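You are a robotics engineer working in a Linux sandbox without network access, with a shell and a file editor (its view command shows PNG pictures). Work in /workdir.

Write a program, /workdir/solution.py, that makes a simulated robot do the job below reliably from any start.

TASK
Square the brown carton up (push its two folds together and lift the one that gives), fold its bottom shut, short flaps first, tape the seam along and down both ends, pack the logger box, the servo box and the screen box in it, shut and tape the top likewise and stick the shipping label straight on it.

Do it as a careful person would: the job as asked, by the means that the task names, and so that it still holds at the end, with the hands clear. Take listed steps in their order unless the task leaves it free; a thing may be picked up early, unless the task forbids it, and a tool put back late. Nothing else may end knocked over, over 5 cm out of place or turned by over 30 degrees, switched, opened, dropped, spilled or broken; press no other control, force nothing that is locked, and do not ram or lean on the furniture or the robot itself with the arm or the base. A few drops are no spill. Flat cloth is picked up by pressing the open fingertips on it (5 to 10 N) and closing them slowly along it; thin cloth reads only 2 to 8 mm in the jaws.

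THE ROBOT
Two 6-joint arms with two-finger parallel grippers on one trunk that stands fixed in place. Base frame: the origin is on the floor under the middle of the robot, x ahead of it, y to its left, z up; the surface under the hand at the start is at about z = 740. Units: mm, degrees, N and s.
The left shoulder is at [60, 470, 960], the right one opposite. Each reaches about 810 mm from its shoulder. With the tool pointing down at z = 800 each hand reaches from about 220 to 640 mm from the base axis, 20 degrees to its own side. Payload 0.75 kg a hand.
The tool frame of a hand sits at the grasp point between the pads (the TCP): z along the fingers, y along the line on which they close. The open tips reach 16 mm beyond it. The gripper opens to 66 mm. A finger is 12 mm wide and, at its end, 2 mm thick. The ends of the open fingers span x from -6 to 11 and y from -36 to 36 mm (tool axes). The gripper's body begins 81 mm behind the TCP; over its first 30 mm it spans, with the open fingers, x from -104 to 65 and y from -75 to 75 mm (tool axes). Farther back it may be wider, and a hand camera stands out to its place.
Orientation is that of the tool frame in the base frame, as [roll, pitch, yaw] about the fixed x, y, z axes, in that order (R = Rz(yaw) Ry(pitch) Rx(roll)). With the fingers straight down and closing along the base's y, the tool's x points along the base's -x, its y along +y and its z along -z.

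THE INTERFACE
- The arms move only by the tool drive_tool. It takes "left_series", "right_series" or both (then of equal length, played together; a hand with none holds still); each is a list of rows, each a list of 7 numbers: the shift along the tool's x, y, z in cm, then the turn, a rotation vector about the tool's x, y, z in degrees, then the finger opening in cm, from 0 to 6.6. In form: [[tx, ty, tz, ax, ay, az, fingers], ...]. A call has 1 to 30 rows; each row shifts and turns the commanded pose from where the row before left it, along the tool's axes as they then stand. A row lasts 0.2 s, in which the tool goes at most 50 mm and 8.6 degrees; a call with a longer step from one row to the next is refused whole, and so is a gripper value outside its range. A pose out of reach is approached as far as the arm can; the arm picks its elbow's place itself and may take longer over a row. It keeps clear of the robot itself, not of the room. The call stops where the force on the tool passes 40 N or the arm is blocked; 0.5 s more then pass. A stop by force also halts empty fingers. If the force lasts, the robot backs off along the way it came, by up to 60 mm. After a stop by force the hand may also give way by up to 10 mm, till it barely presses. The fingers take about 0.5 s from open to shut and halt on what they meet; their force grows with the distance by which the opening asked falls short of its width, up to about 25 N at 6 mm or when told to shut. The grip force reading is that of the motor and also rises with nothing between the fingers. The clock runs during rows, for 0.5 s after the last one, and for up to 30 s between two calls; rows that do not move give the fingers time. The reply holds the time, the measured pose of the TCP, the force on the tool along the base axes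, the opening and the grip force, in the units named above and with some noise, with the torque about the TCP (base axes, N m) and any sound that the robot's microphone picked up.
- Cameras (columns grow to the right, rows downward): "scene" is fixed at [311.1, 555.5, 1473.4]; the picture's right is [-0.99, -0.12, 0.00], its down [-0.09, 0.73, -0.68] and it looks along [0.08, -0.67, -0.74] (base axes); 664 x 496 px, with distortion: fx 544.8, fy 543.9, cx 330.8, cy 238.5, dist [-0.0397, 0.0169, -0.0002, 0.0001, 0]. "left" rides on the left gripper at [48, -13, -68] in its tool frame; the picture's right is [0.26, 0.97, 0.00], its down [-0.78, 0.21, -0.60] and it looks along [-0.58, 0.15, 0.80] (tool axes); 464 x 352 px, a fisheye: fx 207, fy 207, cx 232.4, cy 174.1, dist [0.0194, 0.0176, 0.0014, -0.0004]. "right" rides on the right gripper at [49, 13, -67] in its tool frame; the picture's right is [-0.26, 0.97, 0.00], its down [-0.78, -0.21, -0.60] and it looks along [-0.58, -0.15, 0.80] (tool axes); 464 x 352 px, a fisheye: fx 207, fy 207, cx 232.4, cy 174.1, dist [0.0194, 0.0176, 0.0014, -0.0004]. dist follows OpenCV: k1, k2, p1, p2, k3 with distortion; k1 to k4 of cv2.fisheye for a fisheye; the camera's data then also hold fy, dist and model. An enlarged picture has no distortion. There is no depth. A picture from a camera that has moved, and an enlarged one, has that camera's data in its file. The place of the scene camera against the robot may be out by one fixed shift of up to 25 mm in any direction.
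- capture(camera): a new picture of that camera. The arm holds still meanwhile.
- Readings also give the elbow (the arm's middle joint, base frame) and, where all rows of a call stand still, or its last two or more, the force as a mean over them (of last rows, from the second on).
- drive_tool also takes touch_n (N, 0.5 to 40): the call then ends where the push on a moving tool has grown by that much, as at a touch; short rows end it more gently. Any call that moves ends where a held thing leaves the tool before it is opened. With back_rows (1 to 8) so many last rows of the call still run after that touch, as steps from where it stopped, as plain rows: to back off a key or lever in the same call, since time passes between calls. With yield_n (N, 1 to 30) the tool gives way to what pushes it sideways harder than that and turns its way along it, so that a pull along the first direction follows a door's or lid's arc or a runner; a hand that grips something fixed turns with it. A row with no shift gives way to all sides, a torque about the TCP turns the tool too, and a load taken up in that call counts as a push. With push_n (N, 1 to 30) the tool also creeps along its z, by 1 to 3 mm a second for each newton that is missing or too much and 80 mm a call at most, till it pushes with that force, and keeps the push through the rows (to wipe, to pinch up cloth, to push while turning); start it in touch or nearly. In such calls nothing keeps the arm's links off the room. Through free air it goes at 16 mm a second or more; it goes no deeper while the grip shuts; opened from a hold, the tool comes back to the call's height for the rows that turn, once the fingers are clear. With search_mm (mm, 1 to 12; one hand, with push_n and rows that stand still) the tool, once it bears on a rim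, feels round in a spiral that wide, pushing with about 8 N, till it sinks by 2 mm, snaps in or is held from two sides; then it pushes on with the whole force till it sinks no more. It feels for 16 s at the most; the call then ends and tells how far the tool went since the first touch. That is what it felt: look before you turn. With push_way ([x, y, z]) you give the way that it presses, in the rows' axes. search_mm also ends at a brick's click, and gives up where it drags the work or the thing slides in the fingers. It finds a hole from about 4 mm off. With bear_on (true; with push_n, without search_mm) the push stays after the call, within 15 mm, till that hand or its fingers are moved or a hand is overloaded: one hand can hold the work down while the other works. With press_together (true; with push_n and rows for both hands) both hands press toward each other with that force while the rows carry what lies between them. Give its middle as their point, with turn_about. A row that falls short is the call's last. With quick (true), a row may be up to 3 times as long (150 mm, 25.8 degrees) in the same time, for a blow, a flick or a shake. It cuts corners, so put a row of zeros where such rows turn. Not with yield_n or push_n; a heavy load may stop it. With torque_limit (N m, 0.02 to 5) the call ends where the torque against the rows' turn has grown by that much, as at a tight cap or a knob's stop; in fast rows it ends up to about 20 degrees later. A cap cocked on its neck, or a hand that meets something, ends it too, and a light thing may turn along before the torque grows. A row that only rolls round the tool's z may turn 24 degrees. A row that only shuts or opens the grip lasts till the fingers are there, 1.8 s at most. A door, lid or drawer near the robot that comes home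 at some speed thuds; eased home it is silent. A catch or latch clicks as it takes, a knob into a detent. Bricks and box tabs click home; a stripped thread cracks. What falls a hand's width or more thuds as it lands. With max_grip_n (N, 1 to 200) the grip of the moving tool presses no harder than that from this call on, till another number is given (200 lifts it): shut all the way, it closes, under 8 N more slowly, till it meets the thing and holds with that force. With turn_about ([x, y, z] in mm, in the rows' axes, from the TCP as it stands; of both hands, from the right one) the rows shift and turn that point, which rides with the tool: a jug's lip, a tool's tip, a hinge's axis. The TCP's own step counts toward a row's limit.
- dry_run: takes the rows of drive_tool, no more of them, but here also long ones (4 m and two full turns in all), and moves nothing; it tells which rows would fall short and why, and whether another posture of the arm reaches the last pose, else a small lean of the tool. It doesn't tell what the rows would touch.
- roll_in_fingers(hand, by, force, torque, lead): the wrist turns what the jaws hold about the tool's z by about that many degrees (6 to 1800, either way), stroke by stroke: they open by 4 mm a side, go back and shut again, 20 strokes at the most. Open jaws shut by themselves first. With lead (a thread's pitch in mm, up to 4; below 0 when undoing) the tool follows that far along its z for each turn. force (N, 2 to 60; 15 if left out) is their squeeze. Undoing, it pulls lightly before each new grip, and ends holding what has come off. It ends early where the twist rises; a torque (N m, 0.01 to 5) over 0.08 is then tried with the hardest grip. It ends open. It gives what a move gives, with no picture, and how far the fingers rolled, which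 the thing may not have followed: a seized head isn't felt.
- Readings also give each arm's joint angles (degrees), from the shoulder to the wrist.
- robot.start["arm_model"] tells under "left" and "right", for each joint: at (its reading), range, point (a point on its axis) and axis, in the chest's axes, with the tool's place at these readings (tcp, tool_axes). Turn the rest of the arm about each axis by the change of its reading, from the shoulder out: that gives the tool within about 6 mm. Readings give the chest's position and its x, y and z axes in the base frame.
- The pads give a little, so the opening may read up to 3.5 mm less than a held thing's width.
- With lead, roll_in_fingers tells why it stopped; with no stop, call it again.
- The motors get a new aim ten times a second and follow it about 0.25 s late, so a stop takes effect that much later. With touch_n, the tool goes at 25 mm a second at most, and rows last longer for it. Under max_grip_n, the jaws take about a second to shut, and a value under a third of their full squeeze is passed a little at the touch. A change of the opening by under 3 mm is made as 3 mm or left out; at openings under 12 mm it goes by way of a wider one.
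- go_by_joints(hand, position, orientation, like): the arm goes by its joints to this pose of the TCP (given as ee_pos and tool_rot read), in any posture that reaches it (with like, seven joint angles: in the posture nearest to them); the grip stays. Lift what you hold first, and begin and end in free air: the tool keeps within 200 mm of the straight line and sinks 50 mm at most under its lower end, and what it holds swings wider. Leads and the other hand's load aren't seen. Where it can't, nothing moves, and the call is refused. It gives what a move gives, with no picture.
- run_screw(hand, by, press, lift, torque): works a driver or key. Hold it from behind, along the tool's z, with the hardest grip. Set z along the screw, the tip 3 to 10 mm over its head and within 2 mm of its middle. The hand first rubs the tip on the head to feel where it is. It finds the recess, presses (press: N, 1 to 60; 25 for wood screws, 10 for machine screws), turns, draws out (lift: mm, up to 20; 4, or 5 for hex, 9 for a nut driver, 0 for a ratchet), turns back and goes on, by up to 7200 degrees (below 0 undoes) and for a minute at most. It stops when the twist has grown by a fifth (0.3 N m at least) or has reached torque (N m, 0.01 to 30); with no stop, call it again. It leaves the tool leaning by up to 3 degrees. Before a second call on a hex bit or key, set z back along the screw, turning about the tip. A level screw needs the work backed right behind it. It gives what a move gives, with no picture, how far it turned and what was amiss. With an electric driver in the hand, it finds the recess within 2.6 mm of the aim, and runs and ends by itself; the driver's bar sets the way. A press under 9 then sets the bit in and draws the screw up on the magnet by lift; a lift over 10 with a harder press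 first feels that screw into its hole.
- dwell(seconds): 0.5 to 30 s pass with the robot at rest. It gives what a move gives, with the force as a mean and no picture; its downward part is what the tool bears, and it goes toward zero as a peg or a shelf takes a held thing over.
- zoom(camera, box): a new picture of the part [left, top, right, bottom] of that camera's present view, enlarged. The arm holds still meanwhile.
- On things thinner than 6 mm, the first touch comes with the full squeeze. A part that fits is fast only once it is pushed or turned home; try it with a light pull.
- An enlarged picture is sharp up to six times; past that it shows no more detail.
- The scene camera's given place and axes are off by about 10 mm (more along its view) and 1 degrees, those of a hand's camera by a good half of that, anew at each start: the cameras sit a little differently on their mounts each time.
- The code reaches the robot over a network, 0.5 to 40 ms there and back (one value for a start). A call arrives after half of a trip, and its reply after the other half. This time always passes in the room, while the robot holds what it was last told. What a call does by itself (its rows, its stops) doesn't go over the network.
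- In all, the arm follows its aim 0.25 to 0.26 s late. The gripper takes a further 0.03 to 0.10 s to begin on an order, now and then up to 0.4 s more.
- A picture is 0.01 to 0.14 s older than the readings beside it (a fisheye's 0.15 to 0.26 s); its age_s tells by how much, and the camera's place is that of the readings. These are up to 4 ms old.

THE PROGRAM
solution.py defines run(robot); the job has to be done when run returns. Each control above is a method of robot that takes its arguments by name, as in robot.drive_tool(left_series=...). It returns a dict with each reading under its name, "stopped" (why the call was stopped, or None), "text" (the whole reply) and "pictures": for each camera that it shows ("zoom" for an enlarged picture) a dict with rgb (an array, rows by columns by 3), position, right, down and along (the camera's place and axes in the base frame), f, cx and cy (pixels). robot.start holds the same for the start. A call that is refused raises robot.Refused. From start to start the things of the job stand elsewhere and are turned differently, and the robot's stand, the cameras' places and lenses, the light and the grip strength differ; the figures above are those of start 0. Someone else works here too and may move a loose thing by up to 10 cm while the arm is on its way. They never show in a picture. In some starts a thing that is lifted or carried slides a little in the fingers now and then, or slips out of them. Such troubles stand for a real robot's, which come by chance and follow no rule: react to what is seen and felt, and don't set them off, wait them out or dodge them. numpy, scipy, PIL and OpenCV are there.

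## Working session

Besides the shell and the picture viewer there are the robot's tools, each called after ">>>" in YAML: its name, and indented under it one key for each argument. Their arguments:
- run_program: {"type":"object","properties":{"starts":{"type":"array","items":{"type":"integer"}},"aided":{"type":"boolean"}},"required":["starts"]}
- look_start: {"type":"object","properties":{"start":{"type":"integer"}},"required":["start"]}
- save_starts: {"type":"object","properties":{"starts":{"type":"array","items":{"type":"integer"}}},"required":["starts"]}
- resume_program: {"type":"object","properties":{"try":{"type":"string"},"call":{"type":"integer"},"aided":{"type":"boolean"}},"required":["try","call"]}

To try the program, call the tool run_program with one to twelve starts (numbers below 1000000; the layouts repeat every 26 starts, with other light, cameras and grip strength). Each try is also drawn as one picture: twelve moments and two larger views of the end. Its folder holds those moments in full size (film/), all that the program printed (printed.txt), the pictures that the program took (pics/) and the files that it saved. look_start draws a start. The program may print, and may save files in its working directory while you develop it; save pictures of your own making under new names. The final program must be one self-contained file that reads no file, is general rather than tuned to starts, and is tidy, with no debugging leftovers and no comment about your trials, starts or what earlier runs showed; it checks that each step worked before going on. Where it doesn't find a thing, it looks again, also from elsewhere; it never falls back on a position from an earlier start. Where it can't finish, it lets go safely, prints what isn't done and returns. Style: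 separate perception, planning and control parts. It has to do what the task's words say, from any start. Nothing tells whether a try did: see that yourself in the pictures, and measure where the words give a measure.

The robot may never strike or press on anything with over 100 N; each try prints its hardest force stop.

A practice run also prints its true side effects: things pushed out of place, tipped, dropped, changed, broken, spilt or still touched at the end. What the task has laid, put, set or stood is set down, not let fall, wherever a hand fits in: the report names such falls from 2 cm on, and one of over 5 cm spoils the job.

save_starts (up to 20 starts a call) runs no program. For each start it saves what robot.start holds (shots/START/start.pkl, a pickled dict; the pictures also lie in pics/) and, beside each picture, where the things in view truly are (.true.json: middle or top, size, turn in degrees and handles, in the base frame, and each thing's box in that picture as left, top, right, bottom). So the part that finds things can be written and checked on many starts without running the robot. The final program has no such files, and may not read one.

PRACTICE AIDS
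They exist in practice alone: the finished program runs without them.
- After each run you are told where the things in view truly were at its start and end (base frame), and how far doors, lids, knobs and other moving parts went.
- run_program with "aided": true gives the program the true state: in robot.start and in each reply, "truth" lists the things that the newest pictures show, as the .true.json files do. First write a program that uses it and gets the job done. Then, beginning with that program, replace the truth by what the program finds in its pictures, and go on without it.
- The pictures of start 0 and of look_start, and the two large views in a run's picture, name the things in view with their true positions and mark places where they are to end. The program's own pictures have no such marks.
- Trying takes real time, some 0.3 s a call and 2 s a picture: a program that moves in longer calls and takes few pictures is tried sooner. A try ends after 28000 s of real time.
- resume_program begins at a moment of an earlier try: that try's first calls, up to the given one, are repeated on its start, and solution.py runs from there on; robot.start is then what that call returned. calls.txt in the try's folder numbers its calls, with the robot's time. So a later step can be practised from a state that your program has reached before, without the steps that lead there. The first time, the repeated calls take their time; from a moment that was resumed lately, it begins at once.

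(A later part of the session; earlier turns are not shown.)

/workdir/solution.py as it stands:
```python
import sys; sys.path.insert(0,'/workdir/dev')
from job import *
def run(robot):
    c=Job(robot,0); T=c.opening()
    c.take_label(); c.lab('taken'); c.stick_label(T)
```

```bash
cd /workdir && cat runs/017_start0/solution.py; echo ------; cat runs/025_start0/solution.py; echo ------; cat runs/036_start0/solution.py; echo -----; cat tmp/ba.py; echo ----; cat tmp/se.py; echo; cat tmp/fake.py; cat tmp/s13.py; cat tmp/s14.py
```

```text
import sys; sys.path.insert(0,'/workdir/dev')
from dbg import *
def run(robot):
    c=Dev(robot,0); L,R=c['left'],c['right']; K=[]
    tip=lambda p,Rm:Pose(p-Rm[:,2]*16,Rm)
    now=lambda: c.now('left wall')
    bw=c.T('brown carton back wall'); a=vec(*bw['pivot'])-vec(*c.T('brown carton left wall')['centre']); u=unit(a*vec(1,1,0)); v=cross(Z,u); o=vec(*bw['centre'][:2],740)-150*u
    P=lambda a,z,w=0: o+u*a+v*w+Z*z
    tl,tr=48,47
    RL=axes(u*sind(tl)-Z*cosd(tl),x=-v); RR=axes(-u*sind(tr)-Z*cosd(tr),x=-v)
    def log():
        pv=vec(*c.T('brown carton back wall')['pivot']); tp=R.pose.at(0,0,16)
        for A in (L,R): K.append((A.side,A.q,ik(A.side,A.sent,A.q),A.force,A.moment))
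        pickle.dump(K,open('K.pkl','wb'))
        return f"{R.force@u:.0f}/{L.force@u:.0f},z{tp[2]-pv[2]:.1f},u{(tp-pv)@u:.0f}:{now()}"
    c.jump('left',tip(P(-130,100),RL)); c.jump('right',tip(P(280,100),RR))
    c.move(dict(left=tip(P(-116,12),RL),right=tip(P(275,12),RR)),grip=dict(left=0,right=0)); c.trim(*SIDES); c.cap('scene')
    c.move(dict(left=tip(P(-116,-2),RL),right=tip(P(275,-2),RR)),speed=30); c.show('down')
    z0=R.pose.at(0,0,16)[2]-740; print('tip on table',z0,L.pose.at(0,0,16)[2]-740)
    hz=z0+7.5
    c.move(dict(right=tip(P(267,hz),RR)),speed=30); c.trim('right',tol=.6)
    out=[]
    for d in range(0,-60,-3):
        for A in (L,R): A.fix[:3]-=.5*v*(A.error[:3]@v)
        R.fix[2]-=.5*R.error[2]
        c.move(dict(right=tip(P(260+d,hz),RR),left=L.goal+u*(1.5 if d<-8 else 0)),speed=30,relax=False); out.append(log())
        if R.force@u>27 or now()>5: break
    print(*out); c.show('pushed'); out=[]
    for k in range(8):
        c.move(dict(right=R.goal+Z*3),speed=30,relax=False); out.append(log())
    print(*out); c.show('lifted'); c.mem.update(u=u,v=v,o=o); c.cap('scene'); c.carton()
    if now()<5: return
    th=now(); t=R.pose.at(0,0,16); H=t-150*(u*cosd(th)+Z*sind(th))
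    L.fix[:]=0; R.fix[:]=0; Lp=L.pose-Z*3
    for th in range(15,100,10):
        c.move(dict(right=tip(H+(150-8)*(u*cosd(th)+Z*sind(th)),RR),left=Lp),speed=40,relax=False); print(th,log(),f0(R.force),f0(R.error))
    c.cap('scene'); c.carton()
    c.move(dict(right=R.goal+Z*15+u*25),speed=30); c.carton()
    c.call('dwell',seconds=3);c.cap('scene'); c.carton()
    c.call('dwell',seconds=20);c.cap('scene'); c.carton()
------
import sys; sys.path.insert(0,'/workdir/dev')
from dbg import *
import time
def run(robot):
    c=Dev(robot,0); L,R=c['left'],c['right']; u,v=c.mem['u'],c.mem['v']
    tip=lambda p,Rm:Pose(p-Rm[:,2]*16,Rm)
    now=lambda: c.now('left wall')
    c.cap('scene'); th=now(); t=R.pose.at(0,0,16); H=t-150*(u*cosd(th)+Z*sind(th)); print(H,th)
    c.move(dict(left=[L.goal-u*15+Z*15,L.goal-u*120+Z*250]))
    def at(th,r=143):
        tl=np.interp(th,[90,140],[47,5]); return tip(H+r*(u*cosd(th)+Z*sind(th)),axes(-u*sind(tl)-Z*cosd(tl),x=-v))
    def back(top):
        out=[]
        for th in range(top,25,-10):
            c.move(dict(right=at(th,min(143+(top-th)*.7,165))),speed=60,relax=False); out.append(f'{th}:{now()}')
        print(' back',*out)
    for top in (120,):
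        for th in range(100,171,10):
            c.move(dict(right=at(th)),speed=40,relax=False); print(th,now(),f0(R.force),f0(R.error),f0(c.T('brown carton')['centre']))
        c.cap('scene'); c.carton(); back(170)
    c.cap('scene'); c.carton()
------
import sys; sys.path.insert(0,'/workdir/dev')
from dbg import *
def run(robot):
    c=Dev(robot,0); L,R=c['left'],c['right']
    c.move(dict(right=R.goal+vec(0,-100,200),left=L.goal+Z*60))
    B=c.box(); u,v,w=B.R.T
    t=unit(Z-Y)
    def hold(B,gap,tau=8): return {h:B@tip(vec(-SIGN[h]*(113.5+gap+6*sind(tau)),0,25),axes(SIGN[h]*X*cosd(tau)-t*sind(tau),x=-t)) for h in SIDES}
    up=B+Z*80; end=Pose((320,0,740+120.5+35),np.c_[-Y,-Z,X])
    P=[up]+[up.toward(end,k/8) for k in range(1,9)]
    for h in SIDES:
        m,q=posture(h,[hold(p,0)[h] for p in [B]+P]); print(h,m,q); c.jump(h,hold(B,25)[h]+Z*90,q)
    c.move(hold(B,12),grip=dict(left=66,right=66)); c.trim(*SIDES); c.move(hold(B,0),speed=30)
    for h in SIDES: c[h].push=(SIGN[h]*u*10,16*Z)
    c.move(hold(B,0),speed=30); c.show(f'clamped')
    c.move({h:[hold(p,0)[h] for p in P] for h in SIDES},speed=100,spin=30); c.show('up'); c.box()
    end=end-Z*35
    c.move(hold(end,0),speed=50); c.show('down'); c.box()
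    for h in SIDES: c[h].push=(0*u,16*Z)
    c.move(hold(end,0),speed=50); c.move(hold(end,30),speed=80); B=c.box(); u,v,w=B.R.T
    def arc(H,n):
        def at(phi):
            r=np.interp(phi,[0,90,135],[62,62,50]); d=Z*cosd(phi)+n*sind(phi); o=Z*sind(phi)-n*cosd(phi); a=np.interp(phi,[0,45,90,135],[82,50,42,28])
            return tip(H+d*r+o*np.interp(phi,[45,90],[2.5,6]),axes(-Z*cosd(a)+n*sind(a),x=-n))
        return at
    A=dict(left=arc(B.at(-111.75,-41.7,0),u),right=arc(B.at(111.75,-41.7,0),-u))
    for h in SIDES: print(posture(h,[A[h](p) for p in range(-20,140,20)],c[h].q))
    c.move({h:A[h](-15) for h in SIDES},grip=dict(left=56,right=56)); c.trim(*SIDES); c.cap('scene')
    nw=lambda:f"{c.now('left bottom flap')}/{c.now('right bottom flap')}"
    for p in range(0,146,9):
        ok=c.follow({h:[A[h](p)] for h in SIDES},speed=60); print(p,nw(),c.now('left wall'),f0(L.force),f0(R.force),f0(L.fix[:3]),f0(R.fix[:3]))
        if not ok or max(L.force[2],R.force[2])>22: break
    c.box()
    for h in SIDES: c[h].fix[:]=0
    c.move({h:[A[h](q) for q in range(p,50,-15)] for h in SIDES},speed=60)
    c.move({h:c[h].goal+Z*70+SIGN[h]*Y*50 for h in SIDES}); c.box()
-----
import sys,time; sys.path.insert(0,'/workdir/dev')
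from sdbg import *
for st in (0,2,15):
    T,eyes,views=load_set(st); th=true_things(T); s0=[t.state.copy() for t in th]; t0=time.time()
    print(fit(views,th[:1],(30,25,20,12,8,5),True,SLOP*4))
    for v in views: v.cover()
    print(fit(views,th,(8,5,3,2,2),True,SLOP*1.5),time.time()-t0,'res',np.median(np.abs(fit.last['error'])),len(fit.last['error']))
    for t,s in zip(th,s0): print('  ',t.state-s,t.doubt)
    d=np.sqrt(np.diag(fit.last['cov'])); sp=fit.last['span']
    for h,e in eyes.items():
        S=np.array([v.slop for v in views if v.eye is e]); print(h,e.arm.errors,e.shift,'\n   sd',d[sp[e.arm]],d[sp[e]],'slop',S.std(0))
    pickle.dump((eyes,views,th),open(f'tmp/ba{st}.pkl','wb'))
sheet([draw(v,th) for v in views[::8]],3,w=620)
----
import sys,time; sys.path.insert(0,'/workdir/dev')
from sdbg import *
ims=[]
for st in (0,2,15):
    T,eyes,views=load_set(st); tt=true_things(T); views=views[1:9]+views[23:31]; t0=time.time()
    c=Thing(lying_carton,[0,0,0,2.7],[50,50,20,.1]); f=search(views,c,746,range(-150,-29,5)); print(f[0],tt[0].state); c.state=f[0][1]
    print(fit(views,[c],(30,25,20,12,8,5,3),True,SLOP*2),c.state)
    for v in views: v.cover()
    lab=Thing(label_shape,[0,0,0],[20,20,10]); gun=Thing(gun_shape,[0,0,0],[20,20,10]); th=[c]
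    for t,z,turns,tr in [(lab,815,range(-60,61,10),T['shipping label']),(gun,788,range(0,360,10),T['red tape gun'])]+[(t,740+BOXES[n][0][2]-2,range(0,180,10),T[n]) for t,n in zip(tt[1:],BOXES)]:
        t.spread=vec(20,20,10); f=search(views,t,z,turns,[(stand(lab.state,777),vec(90,70,40))] if t is not lab else []); t.state=f[0][1].copy(); th.append(t)
        print(tr['name'],round(f[0][0],2),f[0][1],fit(views,[t],(6,4,3,2),False,SLOP*.01),t.state,tr['centre'],tr['yaw'])
    print(fit(views,th,(3,2,2),True),time.time()-t0)
    for h,e in eyes.items(): print(h,e.arm.errors,e.shift)
    ims+=[draw(v,th,k=3) for v in views[9:16:4]]
sheet(ims,3,w=640)

"""kinematic stand-in: python3 tmp/fake.py RUN  -> runs solution.py from the last state of that run"""
import sys,pickle,os,runpy; sys.path.insert(0,'/workdir/dev')
import job,dbg
from job import *
f=open(f'/workdir/runs/{sys.argv[1]}_start0/st2.pkl','rb')
while True:
    try: e=pickle.load(f)
    except: break
def init(s,robot,st=None):
    s.arms,s.mem,s.n,s.truth=e['arms'],e['mem'],e['n'],e['truth']; s.reply=dict(text='snap',stopped=None)
def play(s,plan,options,tries=3):
    for h,rows in plan.items():
        a=s[h]; a.goal,a.aim,a.lead,a.sent=rows[-1]; a.q=ik(h,a.goal,a.aim,None)-a.offset; a.gap=a.grip
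    return True
def jump(s,h,goal,near=None):
    a=s[h]; q=ik(h,goal,near); a.fix=np.zeros(6); q,_,a.sent=a.command(goal,q,None); a.goal,a.aim,a.q=goal,q,q; return True
Job.__init__=init; Job.play=play; Job.jump=jump; Job.call=lambda s,*a,**k:{}; Job.cap=Job.zoomat=Job.pic=Job.done=Job.box=Job.show=Job.st=lambda *a,**k:None
Job.opening=lambda s:s.mem['T']; _c=Job.carry
def carry(s,T,end,*a,**k): _c(s,T,end,*a,**k); s.mem['T']=end
Job.carry=carry
runpy.run_path('/workdir/solution.py')['run'](None)
import sys; sys.path.insert(0,'/workdir/dev')
from job import *
import json,glob,itertools
names=set()
for i in range(26):
    t={}
    for f in glob.glob(f'/workdir/shots/{i}/pics/*.true.json'):
        for k in json.load(open(f))['things']: t[k['name']]=k
    names|=set(t)
    o=[]
    for n in ('logger box','servo box','screen box'):
        if n not in t: o.append('-'); continue
        b=t[n]; sz=b['size']; yaw=b['yaw']+(90 if sz[1]>sz[0] else 0); best=None
        for h in SIDES:
            for tilt,side,dy in itertools.product(range(-60,61,5),(0,-10,10),(0,-10,10,-20,20)):
                R=turn(Z*(yaw+dy))@turn(Y*tilt)@turn(X*side)@axes(-Z,y=Y)
                q=ik(h,finger(vec(*b['centre'][:2],740+sz[2]-14),R),None,None)
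                if q is None or q[2]<35: continue
                cost=abs(tilt)+abs(side)*5+abs(dy)*2
                if best is None or cost<best[0]: best=(cost,h[0],tilt,side,dy)
        o.append(f"{f0(b['centre'][:2])}{best and best[1:]}")
    print(i,*o,[f0(v['centre']) for k,v in t.items() if 'cloth' in k])
print(names)
import sys; sys.path.insert(0,'/workdir/dev')
from job import *
import json,glob,itertools
from hand import *
for i in range(26):
    t={}
    for f in glob.glob(f'/workdir/shots/{i}/pics/*.true.json'):
        for k in json.load(open(f))['things']: t[k['name']]=k
    b=t.get('brown carton'); 
    if b: F=Pose((*b['centre'][:2],740),turn(Z*b['yaw']))
    else:
        a=t.get('brown carton left wall'); bb=t.get('brown carton left top flap'); cc=t.get('brown carton back top flap')
        if not (bb and cc): print(i,'no carton',[n for n in t if 'carton' in n]); continue
        d=vec(*cc['centre'])-vec(*bb['centre']); F=Pose((*cc['centre'][:2],740),turn(Z*(atand(d[1],d[0])-1.2))); F=F+F.R@vec(-150,-83,0)
    o=[f0(F.p[:2]),round(atand(F.R[1,0],F.R[0,0]))]
    if 'red tape gun' in t:
        g=t['red tape gun']; G=Pose(g['centre'],turn(Z*g['yaw'])); gun={k:G.at(v) for k,v in GUN.items()}
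        loc=F.local(np.vstack(list(gun.values()))); m=np.abs(loc[:,1])<50
        o.append(('gap',round(loc[m,0].min()-260) if m.any() else None))
        for tl,R in ((47,axes(-X*sind(47)-Z*cosd(47),x=-Y)),(20,axes(-X*sind(20)-Z*cosd(20),x=-Z)),(0,axes(-Z,x=X))):
            o.append((tl,apart(cloud('right',F@finger(vec(272,0,5),R),0),gun)[0]))
    o.append(round(posture('left',[F@finger(vec(-120,0,3),axes(X*sind(47)-Z*cosd(47),x=-Y))])[0]))
    print(i,*o)
```

View /workdir/start0/pics/000_scene.png

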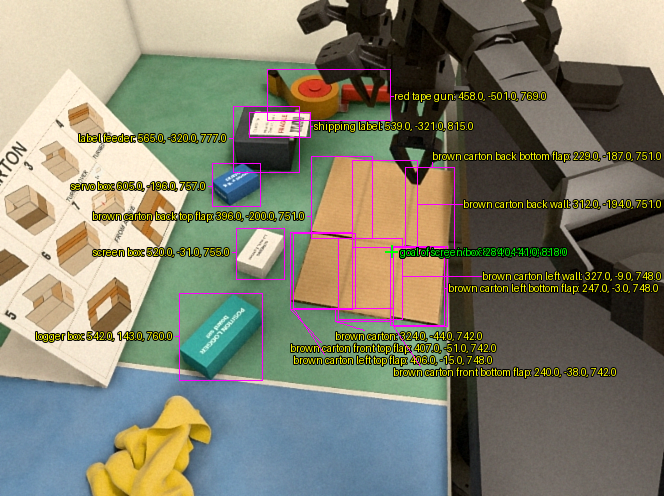

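```bash
cd /workdir && cat tmp/lay.py; python3 tmp/lay.py; ls tmp/*.png; python3 tmp/s13.py; python3 tmp/s14.py; cat dev/hand.py
```

```text
import json,glob,numpy as np,cv2
S=.26
tiles=[]
for s in range(26):
    th={}
    for f in glob.glob(f'shots/{s}/pics/*.true.json'):
        for t in json.load(open(f))['things']: th[t['name']]=t
    im=np.full((int(700*S),int(1100*S),3),255,np.uint8)
    px=lambda p:np.c_[(400-p[:,1])*S,(800-p[:,0])*S].astype(np.int32)
    def rect(c,sz,yaw,col,fill=True):
        a=np.radians(yaw); R=np.array([[np.cos(a),-np.sin(a)],[np.sin(a),np.cos(a)]])
        P=np.array([(-1,-1),(1,-1),(1,1),(-1,1)])*np.array(sz[:2])/2@R.T+c[:2]
        (cv2.fillPoly(im,[px(P)],col) if fill else cv2.polylines(im,[px(P)],True,col))
    for n,t in th.items():
        col={'logger box':(150,150,0),'servo box':(200,60,0),'screen box':(170,170,170),'label feeder':(40,40,40),'red tape gun':(0,0,220),'shipping label':(200,0,200)}.get(n)
        if col: rect(np.array(t['centre']),t['size'],t.get('yaw',0),col)
    g=lambda n:np.array(th['brown carton '+n]['centre'][:2]) if 'brown carton '+n in th else None
    u=g('back wall')-g('left wall'); u/=np.linalg.norm(u); rect(g('back wall')-75*u,(370,241),np.degrees(np.arctan2(u[1],u[0])),(90,150,200))
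    rect(np.array([325,0.]),(157,227),0,(0,160,0),False); rect(np.array([318,-120.]),(157,227),-42,(0,160,0),False)
    cv2.line(im,*map(tuple,px(np.array([[190,400],[190,-700.]])).tolist()),(0,0,0))
    cv2.putText(im,str(s),(3,14),0,.5,(0,0,0)); cv2.rectangle(im,(0,0),(im.shape[1]-1,im.shape[0]-1),(0,0,0)); tiles.append(im)
tiles+=[tiles[0]*0]*4
cv2.imwrite('tmp/lay.png',np.vstack([np.hstack(tiles[i:i+5]) for i in range(0,30,5)]))
tmp/all0.png
tmp/all1.png
tmp/lay.png
tmp/m.png
0 [542 143]('l', 0, 0, 0) [605 -196]('r', 10, 0, 0) [520 -31]('r', -15, 0, 0) []
1 [364 184]('l', 0, 0, 0) [584 179]('l', -5, 0, 0) [569 -72]('r', -25, 0, 0) []
2 [562 185]('l', 0, 0, 0) [381 85]('l', 0, 0, 0) [584 -85]('r', -30, 0, 0) []
3 [556 28]('l', -25, 0, 0) [569 125]('l', -25, 0, 10) [627 -256]('r', -5, 0, 0) []
4 [365 207]('l', 0, 0, 0) [574 119]('l', -20, 0, 0) [638 -90]('r', 30, 0, 0) []
5 [413 154]('l', 0, 0, 0) [567 37]('l', 25, 0, 0) [604 -144]('r', -15, 0, 0) []
6 [458 80]('l', 0, 0, 0) [581 -155]('r', -10, 0, 0) [552 -281]('r', 0, 0, 0) []
7 [454 226]('l', 0, 0, 0) [647 112]('l', 50, 0, -20) [565 6]('r', 35, 0, 0) []
8 [317 213]('l', 0, 0, 0) [456 180]('l', 0, 0, 0) [608 67]('r', 60, 0, 0) []
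9 [611 29]('l', -35, 0, 0) [583 161]('l', 10, 0, 0) [674 -129]('r', 55, 0, 0) []
10 [610 100]('l', 40, 0, 0) [591 -210]('r', 0, 0, 0) [599 -87]('r', 30, 0, 0) []
11 [448 79]('l', 0, 0, 0) [322 131]('l', 0, 0, 0) [634 -120]('r', 50, 0, 10) []
12 [338 125]('l', 0, 0, 0) [603 108]('l', -20, 0, 0) [590 -15]('l', -45, 0, 0) []
13 [416 98]('l', 0, 0, 0) [609 55]('l', -30, 0, 0) [640 -103]('r', -60, 0, 20) []
14 [601 -39]('l', 50, 0, 0) [397 181]('l', 0, 0, 0) [576 -185]('r', 0, 0, 0) ['[577 343 763]']
15 [383 202]('l', 0, 0, 0) [609 54]('r', 60, 0, 0) [606 -82]('r', -40, 0, -10) []
16 [290 148]('l', 0, 0, 0) [522 178]('l', 0, 0, 0) [393 137]('l', 0, 0, 0) ['[627 393 763]']
17 [356 210]('l', 0, 0, 0) [581 150]('l', -10, 0, 0) [608 -150]('r', -30, 0, -10) []
18 [324 138]('l', 0, 0, 0) [438 222]('l', 0, 0, 0) [613 -155]('r', 20, 0, 0) []
19 [391 125]('l', 0, 0, 0) [565 136]('l', -5, 0, 0) [508 47]('l', -10, 0, 0) []
20 [581 -31]('l', -40, 0, 0) [449 152]('l', 0, 0, 0) [583 135]('l', -15, 0, 0) []
21 [526 27]('l', 15, 0, 0) [462 -126]('r', 0, 0, 0) [450 213]('l', 0, 0, 0) []
22 [370 219]('l', 0, 0, 0) [304 68]('l', 0, 0, 0) [539 197]('l', 0, 0, 0) ['[627 393 763]']
23 [322 121]('l', 0, 0, 0) [583 -35]('r', 50, 0, 0) [492 116]('l', 0, 0, 0) []
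24 [387 172]('l', 0, 0, 0) [543 47]('l', -15, 0, 0) [612 -81]('r', 35, 0, -10) []
25 [417 166]('l', 0, 0, 0) [611 165]('l', 20, 0, 0) [639 -165]('r', -25, 0, 0) []
{'brown carton', 'shipping label', 'screen box', 'servo box', 'logger box', 'label feeder', 'brown carton left top flap', 'brown carton left bottom flap', 'brown carton front top flap', 'red tape gun', 'brown carton inside', 'brown carton back bottom flap', 'brown carton left wall', 'brown carton front bottom flap', 'yellow cloth', 'brown carton right bottom flap', 'brown carton right top flap', 'brown carton back wall', 'brown carton back top flap'}
0 [324 -44] -94 ('gap', 208) (47, 51) (20, 109) (0, 144) 30
1 [347 -39] -81 ('gap', 220) (47, 40) (20, 111) (0, 142) 33
2 [377 -108] -84 ('gap', 98) (47, 0) (20, 22) (0, 57) 26
3 [415 -155] -90 ('gap', 66) (47, 0) (20, 16) (0, 38) 16
4 [371 -70] -66 ('gap', 117) (47, 0) (20, 23) (0, 62) 32
5 [393 -117] -103 ('gap', 95) (47, 1) (20, 20) (0, 55) 15
6 [377 -100] -101 ('gap', 251) (47, 42) (20, 112) (0, 146) 19
7 [371 -67] -81 ('gap', 113) (47, 6) (20, 40) (0, 67) 30
8 [423 -112] -89 20
9 [416 -55] -90 ('gap', 66) (47, 0) (20, 15) (0, 37) 24
10 [343 -50] -76 ('gap', 154) (47, 4) (20, 58) (0, 93) 33
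11 [395 -150] -51 ('gap', None) (47, 87) (20, 89) (0, 109) 24
12 [372 -86] -109 ('gap', None) (47, 64) (20, 137) (0, 169) 16
13 [400 -186] -104 ('gap', None) (47, 24) (20, 47) (0, 55) 4
14 [310 -7] -83 36
15 [415 -55] -90 ('gap', 66) (47, 0) (20, 16) (0, 38) 24
16 [372 -62] -97 24
17 [381 -7] -92 ('gap', 148) (47, 13) (20, 62) (0, 95) 29
18 [341 -55] -80 32
19 [415 -155] -90 ('gap', 66) (47, 0) (20, 16) (0, 38) 16
20 [283 -27] -87 35
21 [294 29] -103 ('gap', None) (47, 53) (20, 123) (0, 156) 33
22 [475 -18] -111 4
23 [378 -71] -76 ('gap', 148) (47, 20) (20, 76) (0, 104) 30
24 [365 -117] -75 ('gap', 85) (47, 0) (20, 15) (0, 44) 28
25 [396 -100] -77 ('gap', 2) (47, 0) (20, 0) (0, 0) 27
from core import *
from scipy.spatial import ConvexHull
from shapes import *
def boxv(x,y,z): return np.array([(a,b,c) for a in x for b in y for c in z],float)
def samples(V,step=1.5):
    H=ConvexHull(V); out=[]
    for s in H.simplices:
        a,b,c=V[s]; n=int(max(norm(b-a),norm(c-a),norm(c-b))/step)+1
        i,j=np.meshgrid(np.arange(n+1),np.arange(n+1)); m=i+j<=n
        out.append(a+np.outer(i[m]/n,b-a)+np.outer(j[m]/n,c-a))
    P=np.vstack(out); return P[np.unique((P/step*1.5).round(),axis=0,return_index=True)[1]]
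FINGER=samples(np.vstack([boxv((-3.5,8.5),(0,2),[16]),boxv((-21,23),(4,20),[-29]),boxv((-28,28),(6.5,28),[-52]),boxv((-19,19),(7,28),[-81])]))
RAIL=samples(np.vstack([boxv((-8,8),(-75,75),[-71]),boxv((-22,22),(-75,75),(-83,-106))]),3); BODY=samples(boxv((-35,30),(-28,28),(-106,-230)),4)
EYE=samples(boxv((20,65),(-24,-2),(-76,-100)),3); D405=samples(np.vstack([boxv([-104],(-25,25),[-102]),boxv([-116],(-25,25),[-125]),boxv([-72],(-25,25),[-146]),boxv([-62],(-25,25),[-122])]),3)
def parts(side,gap):
    m=vec(1,-1,1)
    return dict(fp=FINGER+Y*gap/2,fm=(FINGER+Y*gap/2)*m,rail=RAIL,body=BODY,eye=EYE*(1 if side=='left' else m),d405=D405)
def sdf(P,slab):
    d=np.abs(slab[0].local(P))-slab[1]
    return np.linalg.norm(np.maximum(d,0),axis=1)+np.minimum(d.max(1),0)
NAMES=[f'{w}.{p}' for w in WALLS for p in ('wall','bot','top')]
def near(side,pose,gap,slabs,names=NAMES,lim=8):
    out={}
    for k,P in parts(side,gap).items():
        W=pose.at(P)
        for n,s in zip(names,slabs):
            d=sdf(W,s); i=d.argmin()
            if d[i]<lim: out[k,n]=(round(float(d[i]),1),P[i].round().astype(int).tolist())
    return out
def placed(B,flaps,skew=90): return [(B@p,h) for p,h in carton_slabs(skew,flaps)]
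from scipy.spatial import cKDTree
def cyl(c,r,z): return np.array([(c[0]+r*cosd(a),c[1]+r*sind(a),k) for a in range(0,360,15) for k in z])
GUN=dict(roll=samples(cyl((38,7.5),55,(-25,25)),3),handle=samples(boxv((-153,-23),(-27,-7),(-20,20)),3),roller=samples(cyl((142,-51),11.5,(-25,25)),2),
  blade=samples(boxv((122,132),(-38,-30),(-25,25)),2),plate=samples(np.array([(a,b,k) for a,b in((-40,-25),(-40,35),(70,35),(147,-46),(140,-57),(60,-25)) for k in(-29,-26)],float),3))
def cloud(side,pose,gap): return {k:pose.at(v) for k,v in parts(side,gap).items()}
def apart(A,B):
    return min((round(float(cKDTree(a).query(b[::3])[0].min())),k,l) for k,a in A.items() for l,b in B.items())
```

View /workdir/tmp/lay.png

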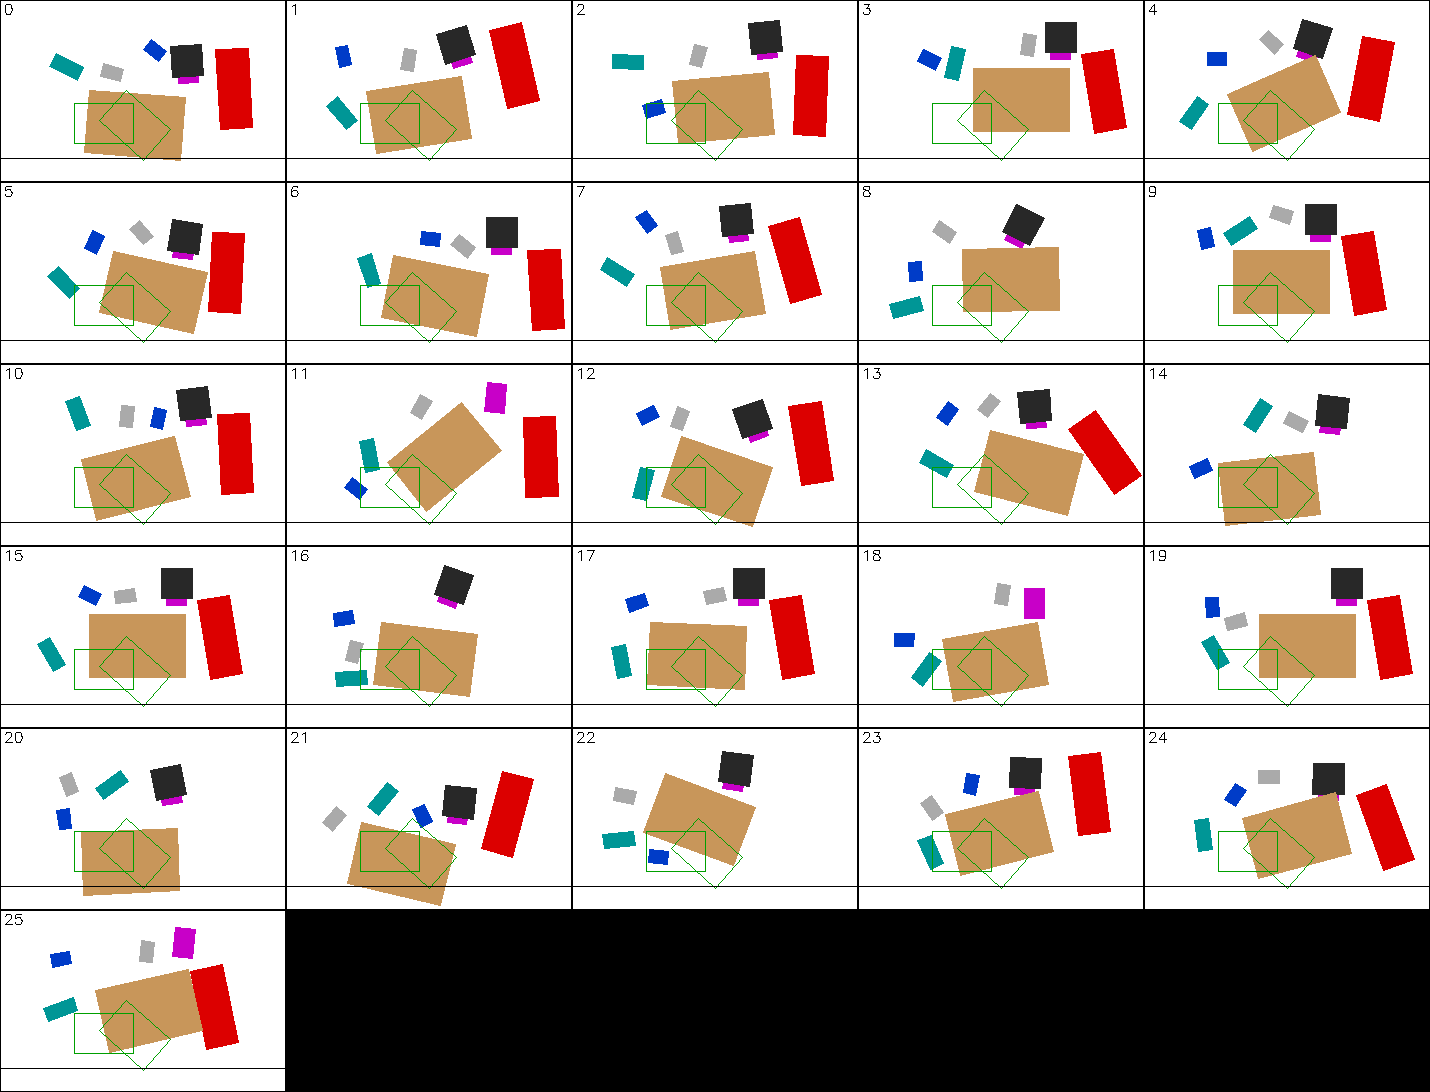

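```bash
cd /workdir && for r in 071 072 082 083 085 086 087 088 089 090 093; do echo "--- $r"; sed -n '3,100p' runs/${r}_start0/solution.py; done; cat runs/088_start0/printed.txt | cut -c1-220 | head -90
```

```text
--- 071
def run(robot):
    c=Job(robot,0)
    c.move({h:c[h].goal+Z*140+SIGN[h]*Y*30 for h in SIDES},grip=dict(left=66,right=66))
    T=c.opening(); c.fold_short_flaps(T); c.fold_near_flap(T)
    T=c.opening(); c.steer(T,BENCH(T.p[2])); T=c.opening(); c.shut_long_flaps(T); c.opening()
--- 072
def run(robot):
    c=Job(robot,0)
    T=c.opening(); c.shut_long_flaps(T); c.opening()
--- 082
def run(robot):
    c=Job(robot,0); T=c.mem['T']; R=c['right']
    look = lambda: (c.cap('scene'), print('      ', c.inhand()[1]))
    _, a, z = c.roller(); d=11.5-z
    true=np.interp(d,[1,3,5,7,12],[-111,-114,-117,-120,-125]); ip=np.degrees((true-a)/196); print('ip',ip)
    grip=I.local(np.zeros(3)); c.mem['I']=I@Pose().turned(Z*ip,grip); print(c.roller())
    for s in [[(-126, 4, 58, 110, 5), (-129, -4, 47, 110, 4), (-128, -14, 43, 130, 4)], [(-125, -16, 43, 180, 9)]]+[[(-121, -56, 43, 180, 11)]]:
        c.roll(T,s,50); w=R.pose.at(0,0,-200)-shoulder('right'); print('     ',f0(R.q),f0(w),f1(R.moment)); look()
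    for pitch in (48, 52, 56, 60):
        c.roll(T, [(-121, -56, pitch, 180, 8)]); sn='snap' in c.reply['text']; look()
        if sn: break
    c.ease('right')
    c.move(dict(right=[c.gp(-150, -52, 48), c.gp(-150, 50, 52)]), speed=100)
    L=c['left']; c.ease('left'); L.goal = L.pose
    c.move(dict(left=[L.goal + Z * 30, L.goal + Z * 110 + T.R @ vec(-120, 120, 0)]), speed=100)
    c.pic((0,0,0),90); c.cap('right')
    c.peek(T,((-120,-190,90,0,-100,-20),))
--- 083
def run(robot):
    c=Job(robot,0); T=c.mem['T']; R=c['right']; c.mem['I']=I
    c.return_gun(); T=c.opening(); c.turn_over(T)
    T=c.opening(); print(T.p,T.R)
    if T.R[1,0]>0: T=T@Pose((0,0,0),turn(180*Z))
    c.mem['T']=T; c.carry(T,DESK(T.p[2])); c.opening()
--- 085
def run(robot):
    c=Job(robot,0); c.mem['end']='top'; c.park('left')
    T=c.opening()
    if T.R[1,0]>0: T=T@Pose((0,0,0),turn(180*Z))
    c.mem['T']=T; c.carry(T,DESK(T.p[2])); c.park('right'); T=c.opening()
    for name,side,y,z in (('logger box','left',-32,0),('servo box','right',31,0),('screen box','right',-32,40)):
        box,size=c.find_box(name)
        c.shift_box(side,box,size,T@Pose((-10,y,747+z+size[2]/2-T.p[2])),14,930); c.park(side); c.cap('scene'); print(c.T(name)); T=c.opening()
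--- 086
def run(robot):
    c=Job(robot,0); T=c.mem['T']
    for name,side,y,z in (('logger box','left',-32,0),('servo box','right',31,0),('screen box','right',-32,40)):
        box,size=c.find_box(name)
        c.shift_box(side,box,size,T@Pose((-10,y,747+z+size[2]/2-T.p[2])),14,930); c.park(side); c.cap('scene'); print(c.T(name)); T=c.opening()
--- 087
def run(robot):
    c=Job(robot,0); T=c.mem['T']
    for name,side,y,z in (('logger box','left',-32,0),('servo box','right',31,0),('screen box','right',-32,40)):
        box,size=c.find_box(name)
        c.shift_box(side,box,size,T@Pose((-10,y,747+z+size[2]/2-T.p[2])),14,930); c.park(side); c.cap('scene'); print(c.T(name)); T=c.opening()
--- 088
def run(robot):
    c=Job(robot,0); T=c.mem['T']
    for name,side,x,ahead,y,z,tilt in (('logger box','left',5,20,-31,0,13),('servo box','right',24,5,31,0,12),('screen box','right',10,15,-31,41,18)):
        box,size=c.find_box(name)
        c.shift_box(side,box,size,T@Pose((x,y,747+z+size[2]/2-T.p[2])),tilt,925,12,ahead); c.park(side); T=c.opening(); print(c.T(name))
    c.fold_short_flaps(T); c.fold_near_flap(T); c.park(*SIDES); T=c.opening()
    c.carry(T,BENCH(T.p[2]),4); T=c.opening()
--- 089
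def run(robot):
    c=Job(robot,0); T=c.mem['T']
    c.fold_near_flap(T); c.park(*SIDES); T=c.opening()
    c.carry(T,BENCH(T.p[2]),4); T=c.opening(); c.shut_long_flaps(T); T=c.opening(); c.take_gun()
    c.tape(T); c.return_gun(); c.park(*SIDES); c.pic((0,0,0),90); c.opening()
--- 090
def run(robot):
    c=Job(robot,0); T=c.opening()
    c.carry(T,BENCH(T.p[2]),4); T=c.opening(); c.shut_long_flaps(T); T=c.opening(); c.take_gun()
    c.tape(T); c.return_gun(); c.park(*SIDES); c.pic((0,0,0),90); c.opening()
--- 093
def run(robot):
    c=Job(robot,0); T=c.opening()
    c.take_label(); c.lab('taken'); c.stick_label(T)
resumed; match 0.0 call 297
   room 9   travel left 1 1 hops [ 31.5  56.6  42.5  13.2  80.2 -87.7]
   held 53.1 24.9
[306] over | L [353 -32 973] e[0 1 4 0 -0 -0] F[1 -3 0] g53
[311] 60 | L [353 -33 850] e[0 0 -1 -0 -0 -0] F[0 1 -3] g53
[313] 15 | L [354 -35 806] e[1 -2 0 -0 -0 -0] F[8 -15 -1] g53
[314] 0 | L [353 -33 791] e[-0 0 0 -0 0 -0] F[-5 10 -4] g53
     box [330 -2 788] u[-0.02, 1.0, -0.0] v[0.0, 0.0, 1.0] th91 bot(f,r,b,l) 90 90 90 90 top 1 -0 0 0 res 0.9
   travel left 1 1 hops [ 16.3 -19.4 121.6  -0.   77.8  16.3]
     box [330 -2 788] u[-0.02, 1.0, -0.0] v[0.0, 0.0, 1.0] th91 bot(f,r,b,l) - 90 - 90 top 1 -0 0 0 res 0.9
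{'name': 'logger box', 'centre': [336.0, -30.0, 766.0], 'size': [55.0, 120.0, 40.0], 'yaw': 91.0, 'tilt': 6, 'foot_top_z': [743.0, 789.0]}
   room 10   travel right 2 2 hops [ 25.1  55.3  45.9   5.6  68.  -27.5]
   held 47.9 25.5
[336] over | R [353 29 962] e[-3 0 -1 -0 -0 0] F[-7 -15 -7] g48
[341] 60 | R [358 30 843] e[2 1 -2 0 -0 -0] F[4 5 -3] g48
[342] 15 | R [357 29 798] e[1 -0 -2 0 -0 -0] F[-1 0 -2] g48
[344] 0 | R [357 31 792] e[1 2 7 1 -0 0] F[3 9 3] g48
     box [330 -2 788] u[-0.02, 1.0, -0.0] v[0.0, 0.0, 1.0] th91 bot(f,r,b,l) 90 90 90 90 top 1 -0 -0 0 res 0.9
   travel right 1 1 hops [ 16.3 -19.4 121.6   0.   77.8  16.3]
     box [330 -2 788] u[-0.02, 1.0, -0.0] v[0.0, 0.0, 1.0] th91 bot(f,r,b,l) - 90 - 90 top 1 -0 0 0 res 0.9
{'name': 'servo box', 'centre': [354.0, 29.0, 764.0], 'size': [50.0, 75.0, 34.0], 'yaw': 90.0, 'tilt': 7, 'foot_top_z': [743.0, 784.0]}
   room 2   travel right 1 1 hops [ 41.2  63.4  31.8  10.6  70.  -36.2]
   held 47.2 24.3
[362] over | R [353 -32 958] e[0 1 -1 -0 0 -0] F[5 10 0] g47
[366] 60 | R [351 -35 881] e[-2 -2 0 -0 0 0] F[-3 -5 -2] g47
[368] 15 | R [353 -32 837] e[1 1 1 0 -0 0] F[0 -1 -4] g47
[369] 0 | R [352 -33 822] e[0 -0 1 0 -0 -0] F[-4 -8 -3] g47
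     box [330 -2 788] u[-0.02, 1.0, -0.0] v[0.0, 0.0, 1.0] th91 bot(f,r,b,l) 90 90 90 90 top 1 -0 0 0 res 0.9
   travel right 1 1 hops [ 16.3 -19.4 121.6   0.   77.8  16.3]
     box [330 -2 788] u[-0.02, 1.0, -0.0] v[0.0, 0.0, 1.0] th91 bot(f,r,b,l) - 90 - 90 top 1 -0 0 0 res 0.9
{'name': 'screen box', 'centre': [343.0, -30.0, 801.0], 'size': [80.0, 50.0, 30.0], 'yaw': 1.0, 'tilt': 7, 'foot_top_z': [783.0, 819.0]}
   room 28   travel left 1 1 hops [ 33.9   6.  112.5  48.5  78.  118.1]
   room 28   travel right 1 1 hops [ 32.6   6.9 111.3  47.4  80.3 116.5]
[383] (116, 56, 55) sh 4/5 long 1.3/0.2 sw 89.9 90.6 [407 -2 787] y91.0 l:F[-8 8 0] e[1 2 0] x[-1 -1 -0] r:F[-8 -9 0] e[-0 -2 -0] x[0 1 0]
[385] (95, 58, 49) sh 24/25 long 1.3/0.2 sw 89.9 90.6 [406 -2 788] y91.0 l:F[-8 10 2] e[1 1 0] x[-3 -3 1] r:F[-8 -11 1] e[3 -2 0] x[-4 4 1]
[387] (77, 61, 35) sh 48/48 long 1.3/0.2 sw 89.9 90.6 [405 -2 792] y91.0 l:F[-7 11 2] e[0 -1 1] x[-5 -4 -1] r:F[-5 -11 4] e[2 0 1] x[-9 5 -0]
[389] (66, 62, 18) sh 69/67 long 1.3/0.2 sw 89.9 90.6 [405 -2 792] y91.0 l:F[-5 10 4] e[2 -2 1] x[-6 -2 -2] r:F[-2 -7 5] e[2 2 1] x[-11 4 -2]
[391] (60, 63, -3) sh 92/91 long 1.3/0.2 sw 89.9 90.6 [405 -2 790] y91.0 l:F[4 0 7] e[1 -0 -0] x[-6 -0 -3] r:F[-3 -7 6] e[-2 1 1] x[-8 2 -2]
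[393] (57, 71, -4) sh 93/91 long 1.3/0.2 sw 89.9 90.6 [406 -2 788] y91.0 l:F[-8 9 5] e[-3 -1 -1] x[-2 0 -2] r:F[-8 -10 5] e[-5 1 -0] x[-1 0 -1]
[395] (55, 73, -4) sh 91/91 long 20.7/0.2 sw 89.9 90.6 [402 0 787] y92.0 l:F[-12 12 8] e[-5 -1 0] x[3 1 -2] r:F[-12 -11 9] e[-5 2 1] x[6 -3 -3]
[397] (52, 73, -4) sh 91/92 long 39.2/0.2 sw 89.9 90.6 [407 1 787] y92.0 l:F[-12 10 5] e[-1 -0 -1] x[7 3 -2] r:F[-13 -10 8] e[-1 1 1] x[11 -5 -4]
   room 29   travel left 1 2 hops [ 77.1   3.7 120.1 -76.3  67.9  28.7]
[408] held sh 89/87 long 42.0/0.2 sw 89.9 90.5 [416 12 788] y90.0 l:F[0 -2 10] e[2 1 -1] x[0 0 -2] r:F[-4 0 5] e[7 2 2] x[11 -5 -4]
[412] 50 sh 79/83 long 18.3/0.3 sw 89.9 90.5 [387 -126 787] y84.0 l:F[-4 11 4] e[0 3 -10] x[-0 -2 5]
[413] 60 sh 79/83 long 18.3/0.3 sw 89.9 90.5 [387 -126 787] y84.0 l:F[-4 11 3] e[-0 1 -3] x[0 -2 7]
[414] 70 sh 79/83 long 18.3/0.3 sw 89.9 90.5 [387 -126 787] y84.0 l:F[-3 11 3] e[-0 -0 -0] x[0 -2 8]
[415] 80 sh 79/83 long 18.3/0.3 sw 89.9 90.5 [387 -126 787] y84.0 l:F[-4 12 3] e[-1 0 -1] x[1 -2 8]
[416] 90 sh 79/83 long 18.8/0.3 sw 89.9 90.5 [387 -126 787] y84.0 l:F[-6 11 5] e[-3 -3 2] x[3 -0 7]
   travel left 1 1 hops [ 16.3 -19.4 121.6  -0.   77.8  16.3]
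   travel right 1 1 hops [ 16.3 -19.4 121.6   0.   77.8  16.3]
     box [311 -118 788] u[0.1, 1.0, -0.0] v[0.0, 0.0, 1.0] th90 bot(f,r,b,l) 90 - - 90 top 20 - 0 80 res 0.9
   room 41   travel right 1 1 hops [ 46.5  24.5  74.5   0.   81.  -37.9]
   pinched 2.5 24.6
     box [322 -86 788] u[0.75, 0.66, -0.0] v[0.0, -0.0, 1.0] th90 bot(f,r,b,l) 90 90 - - top 19 83 0 80 res 0.9
```

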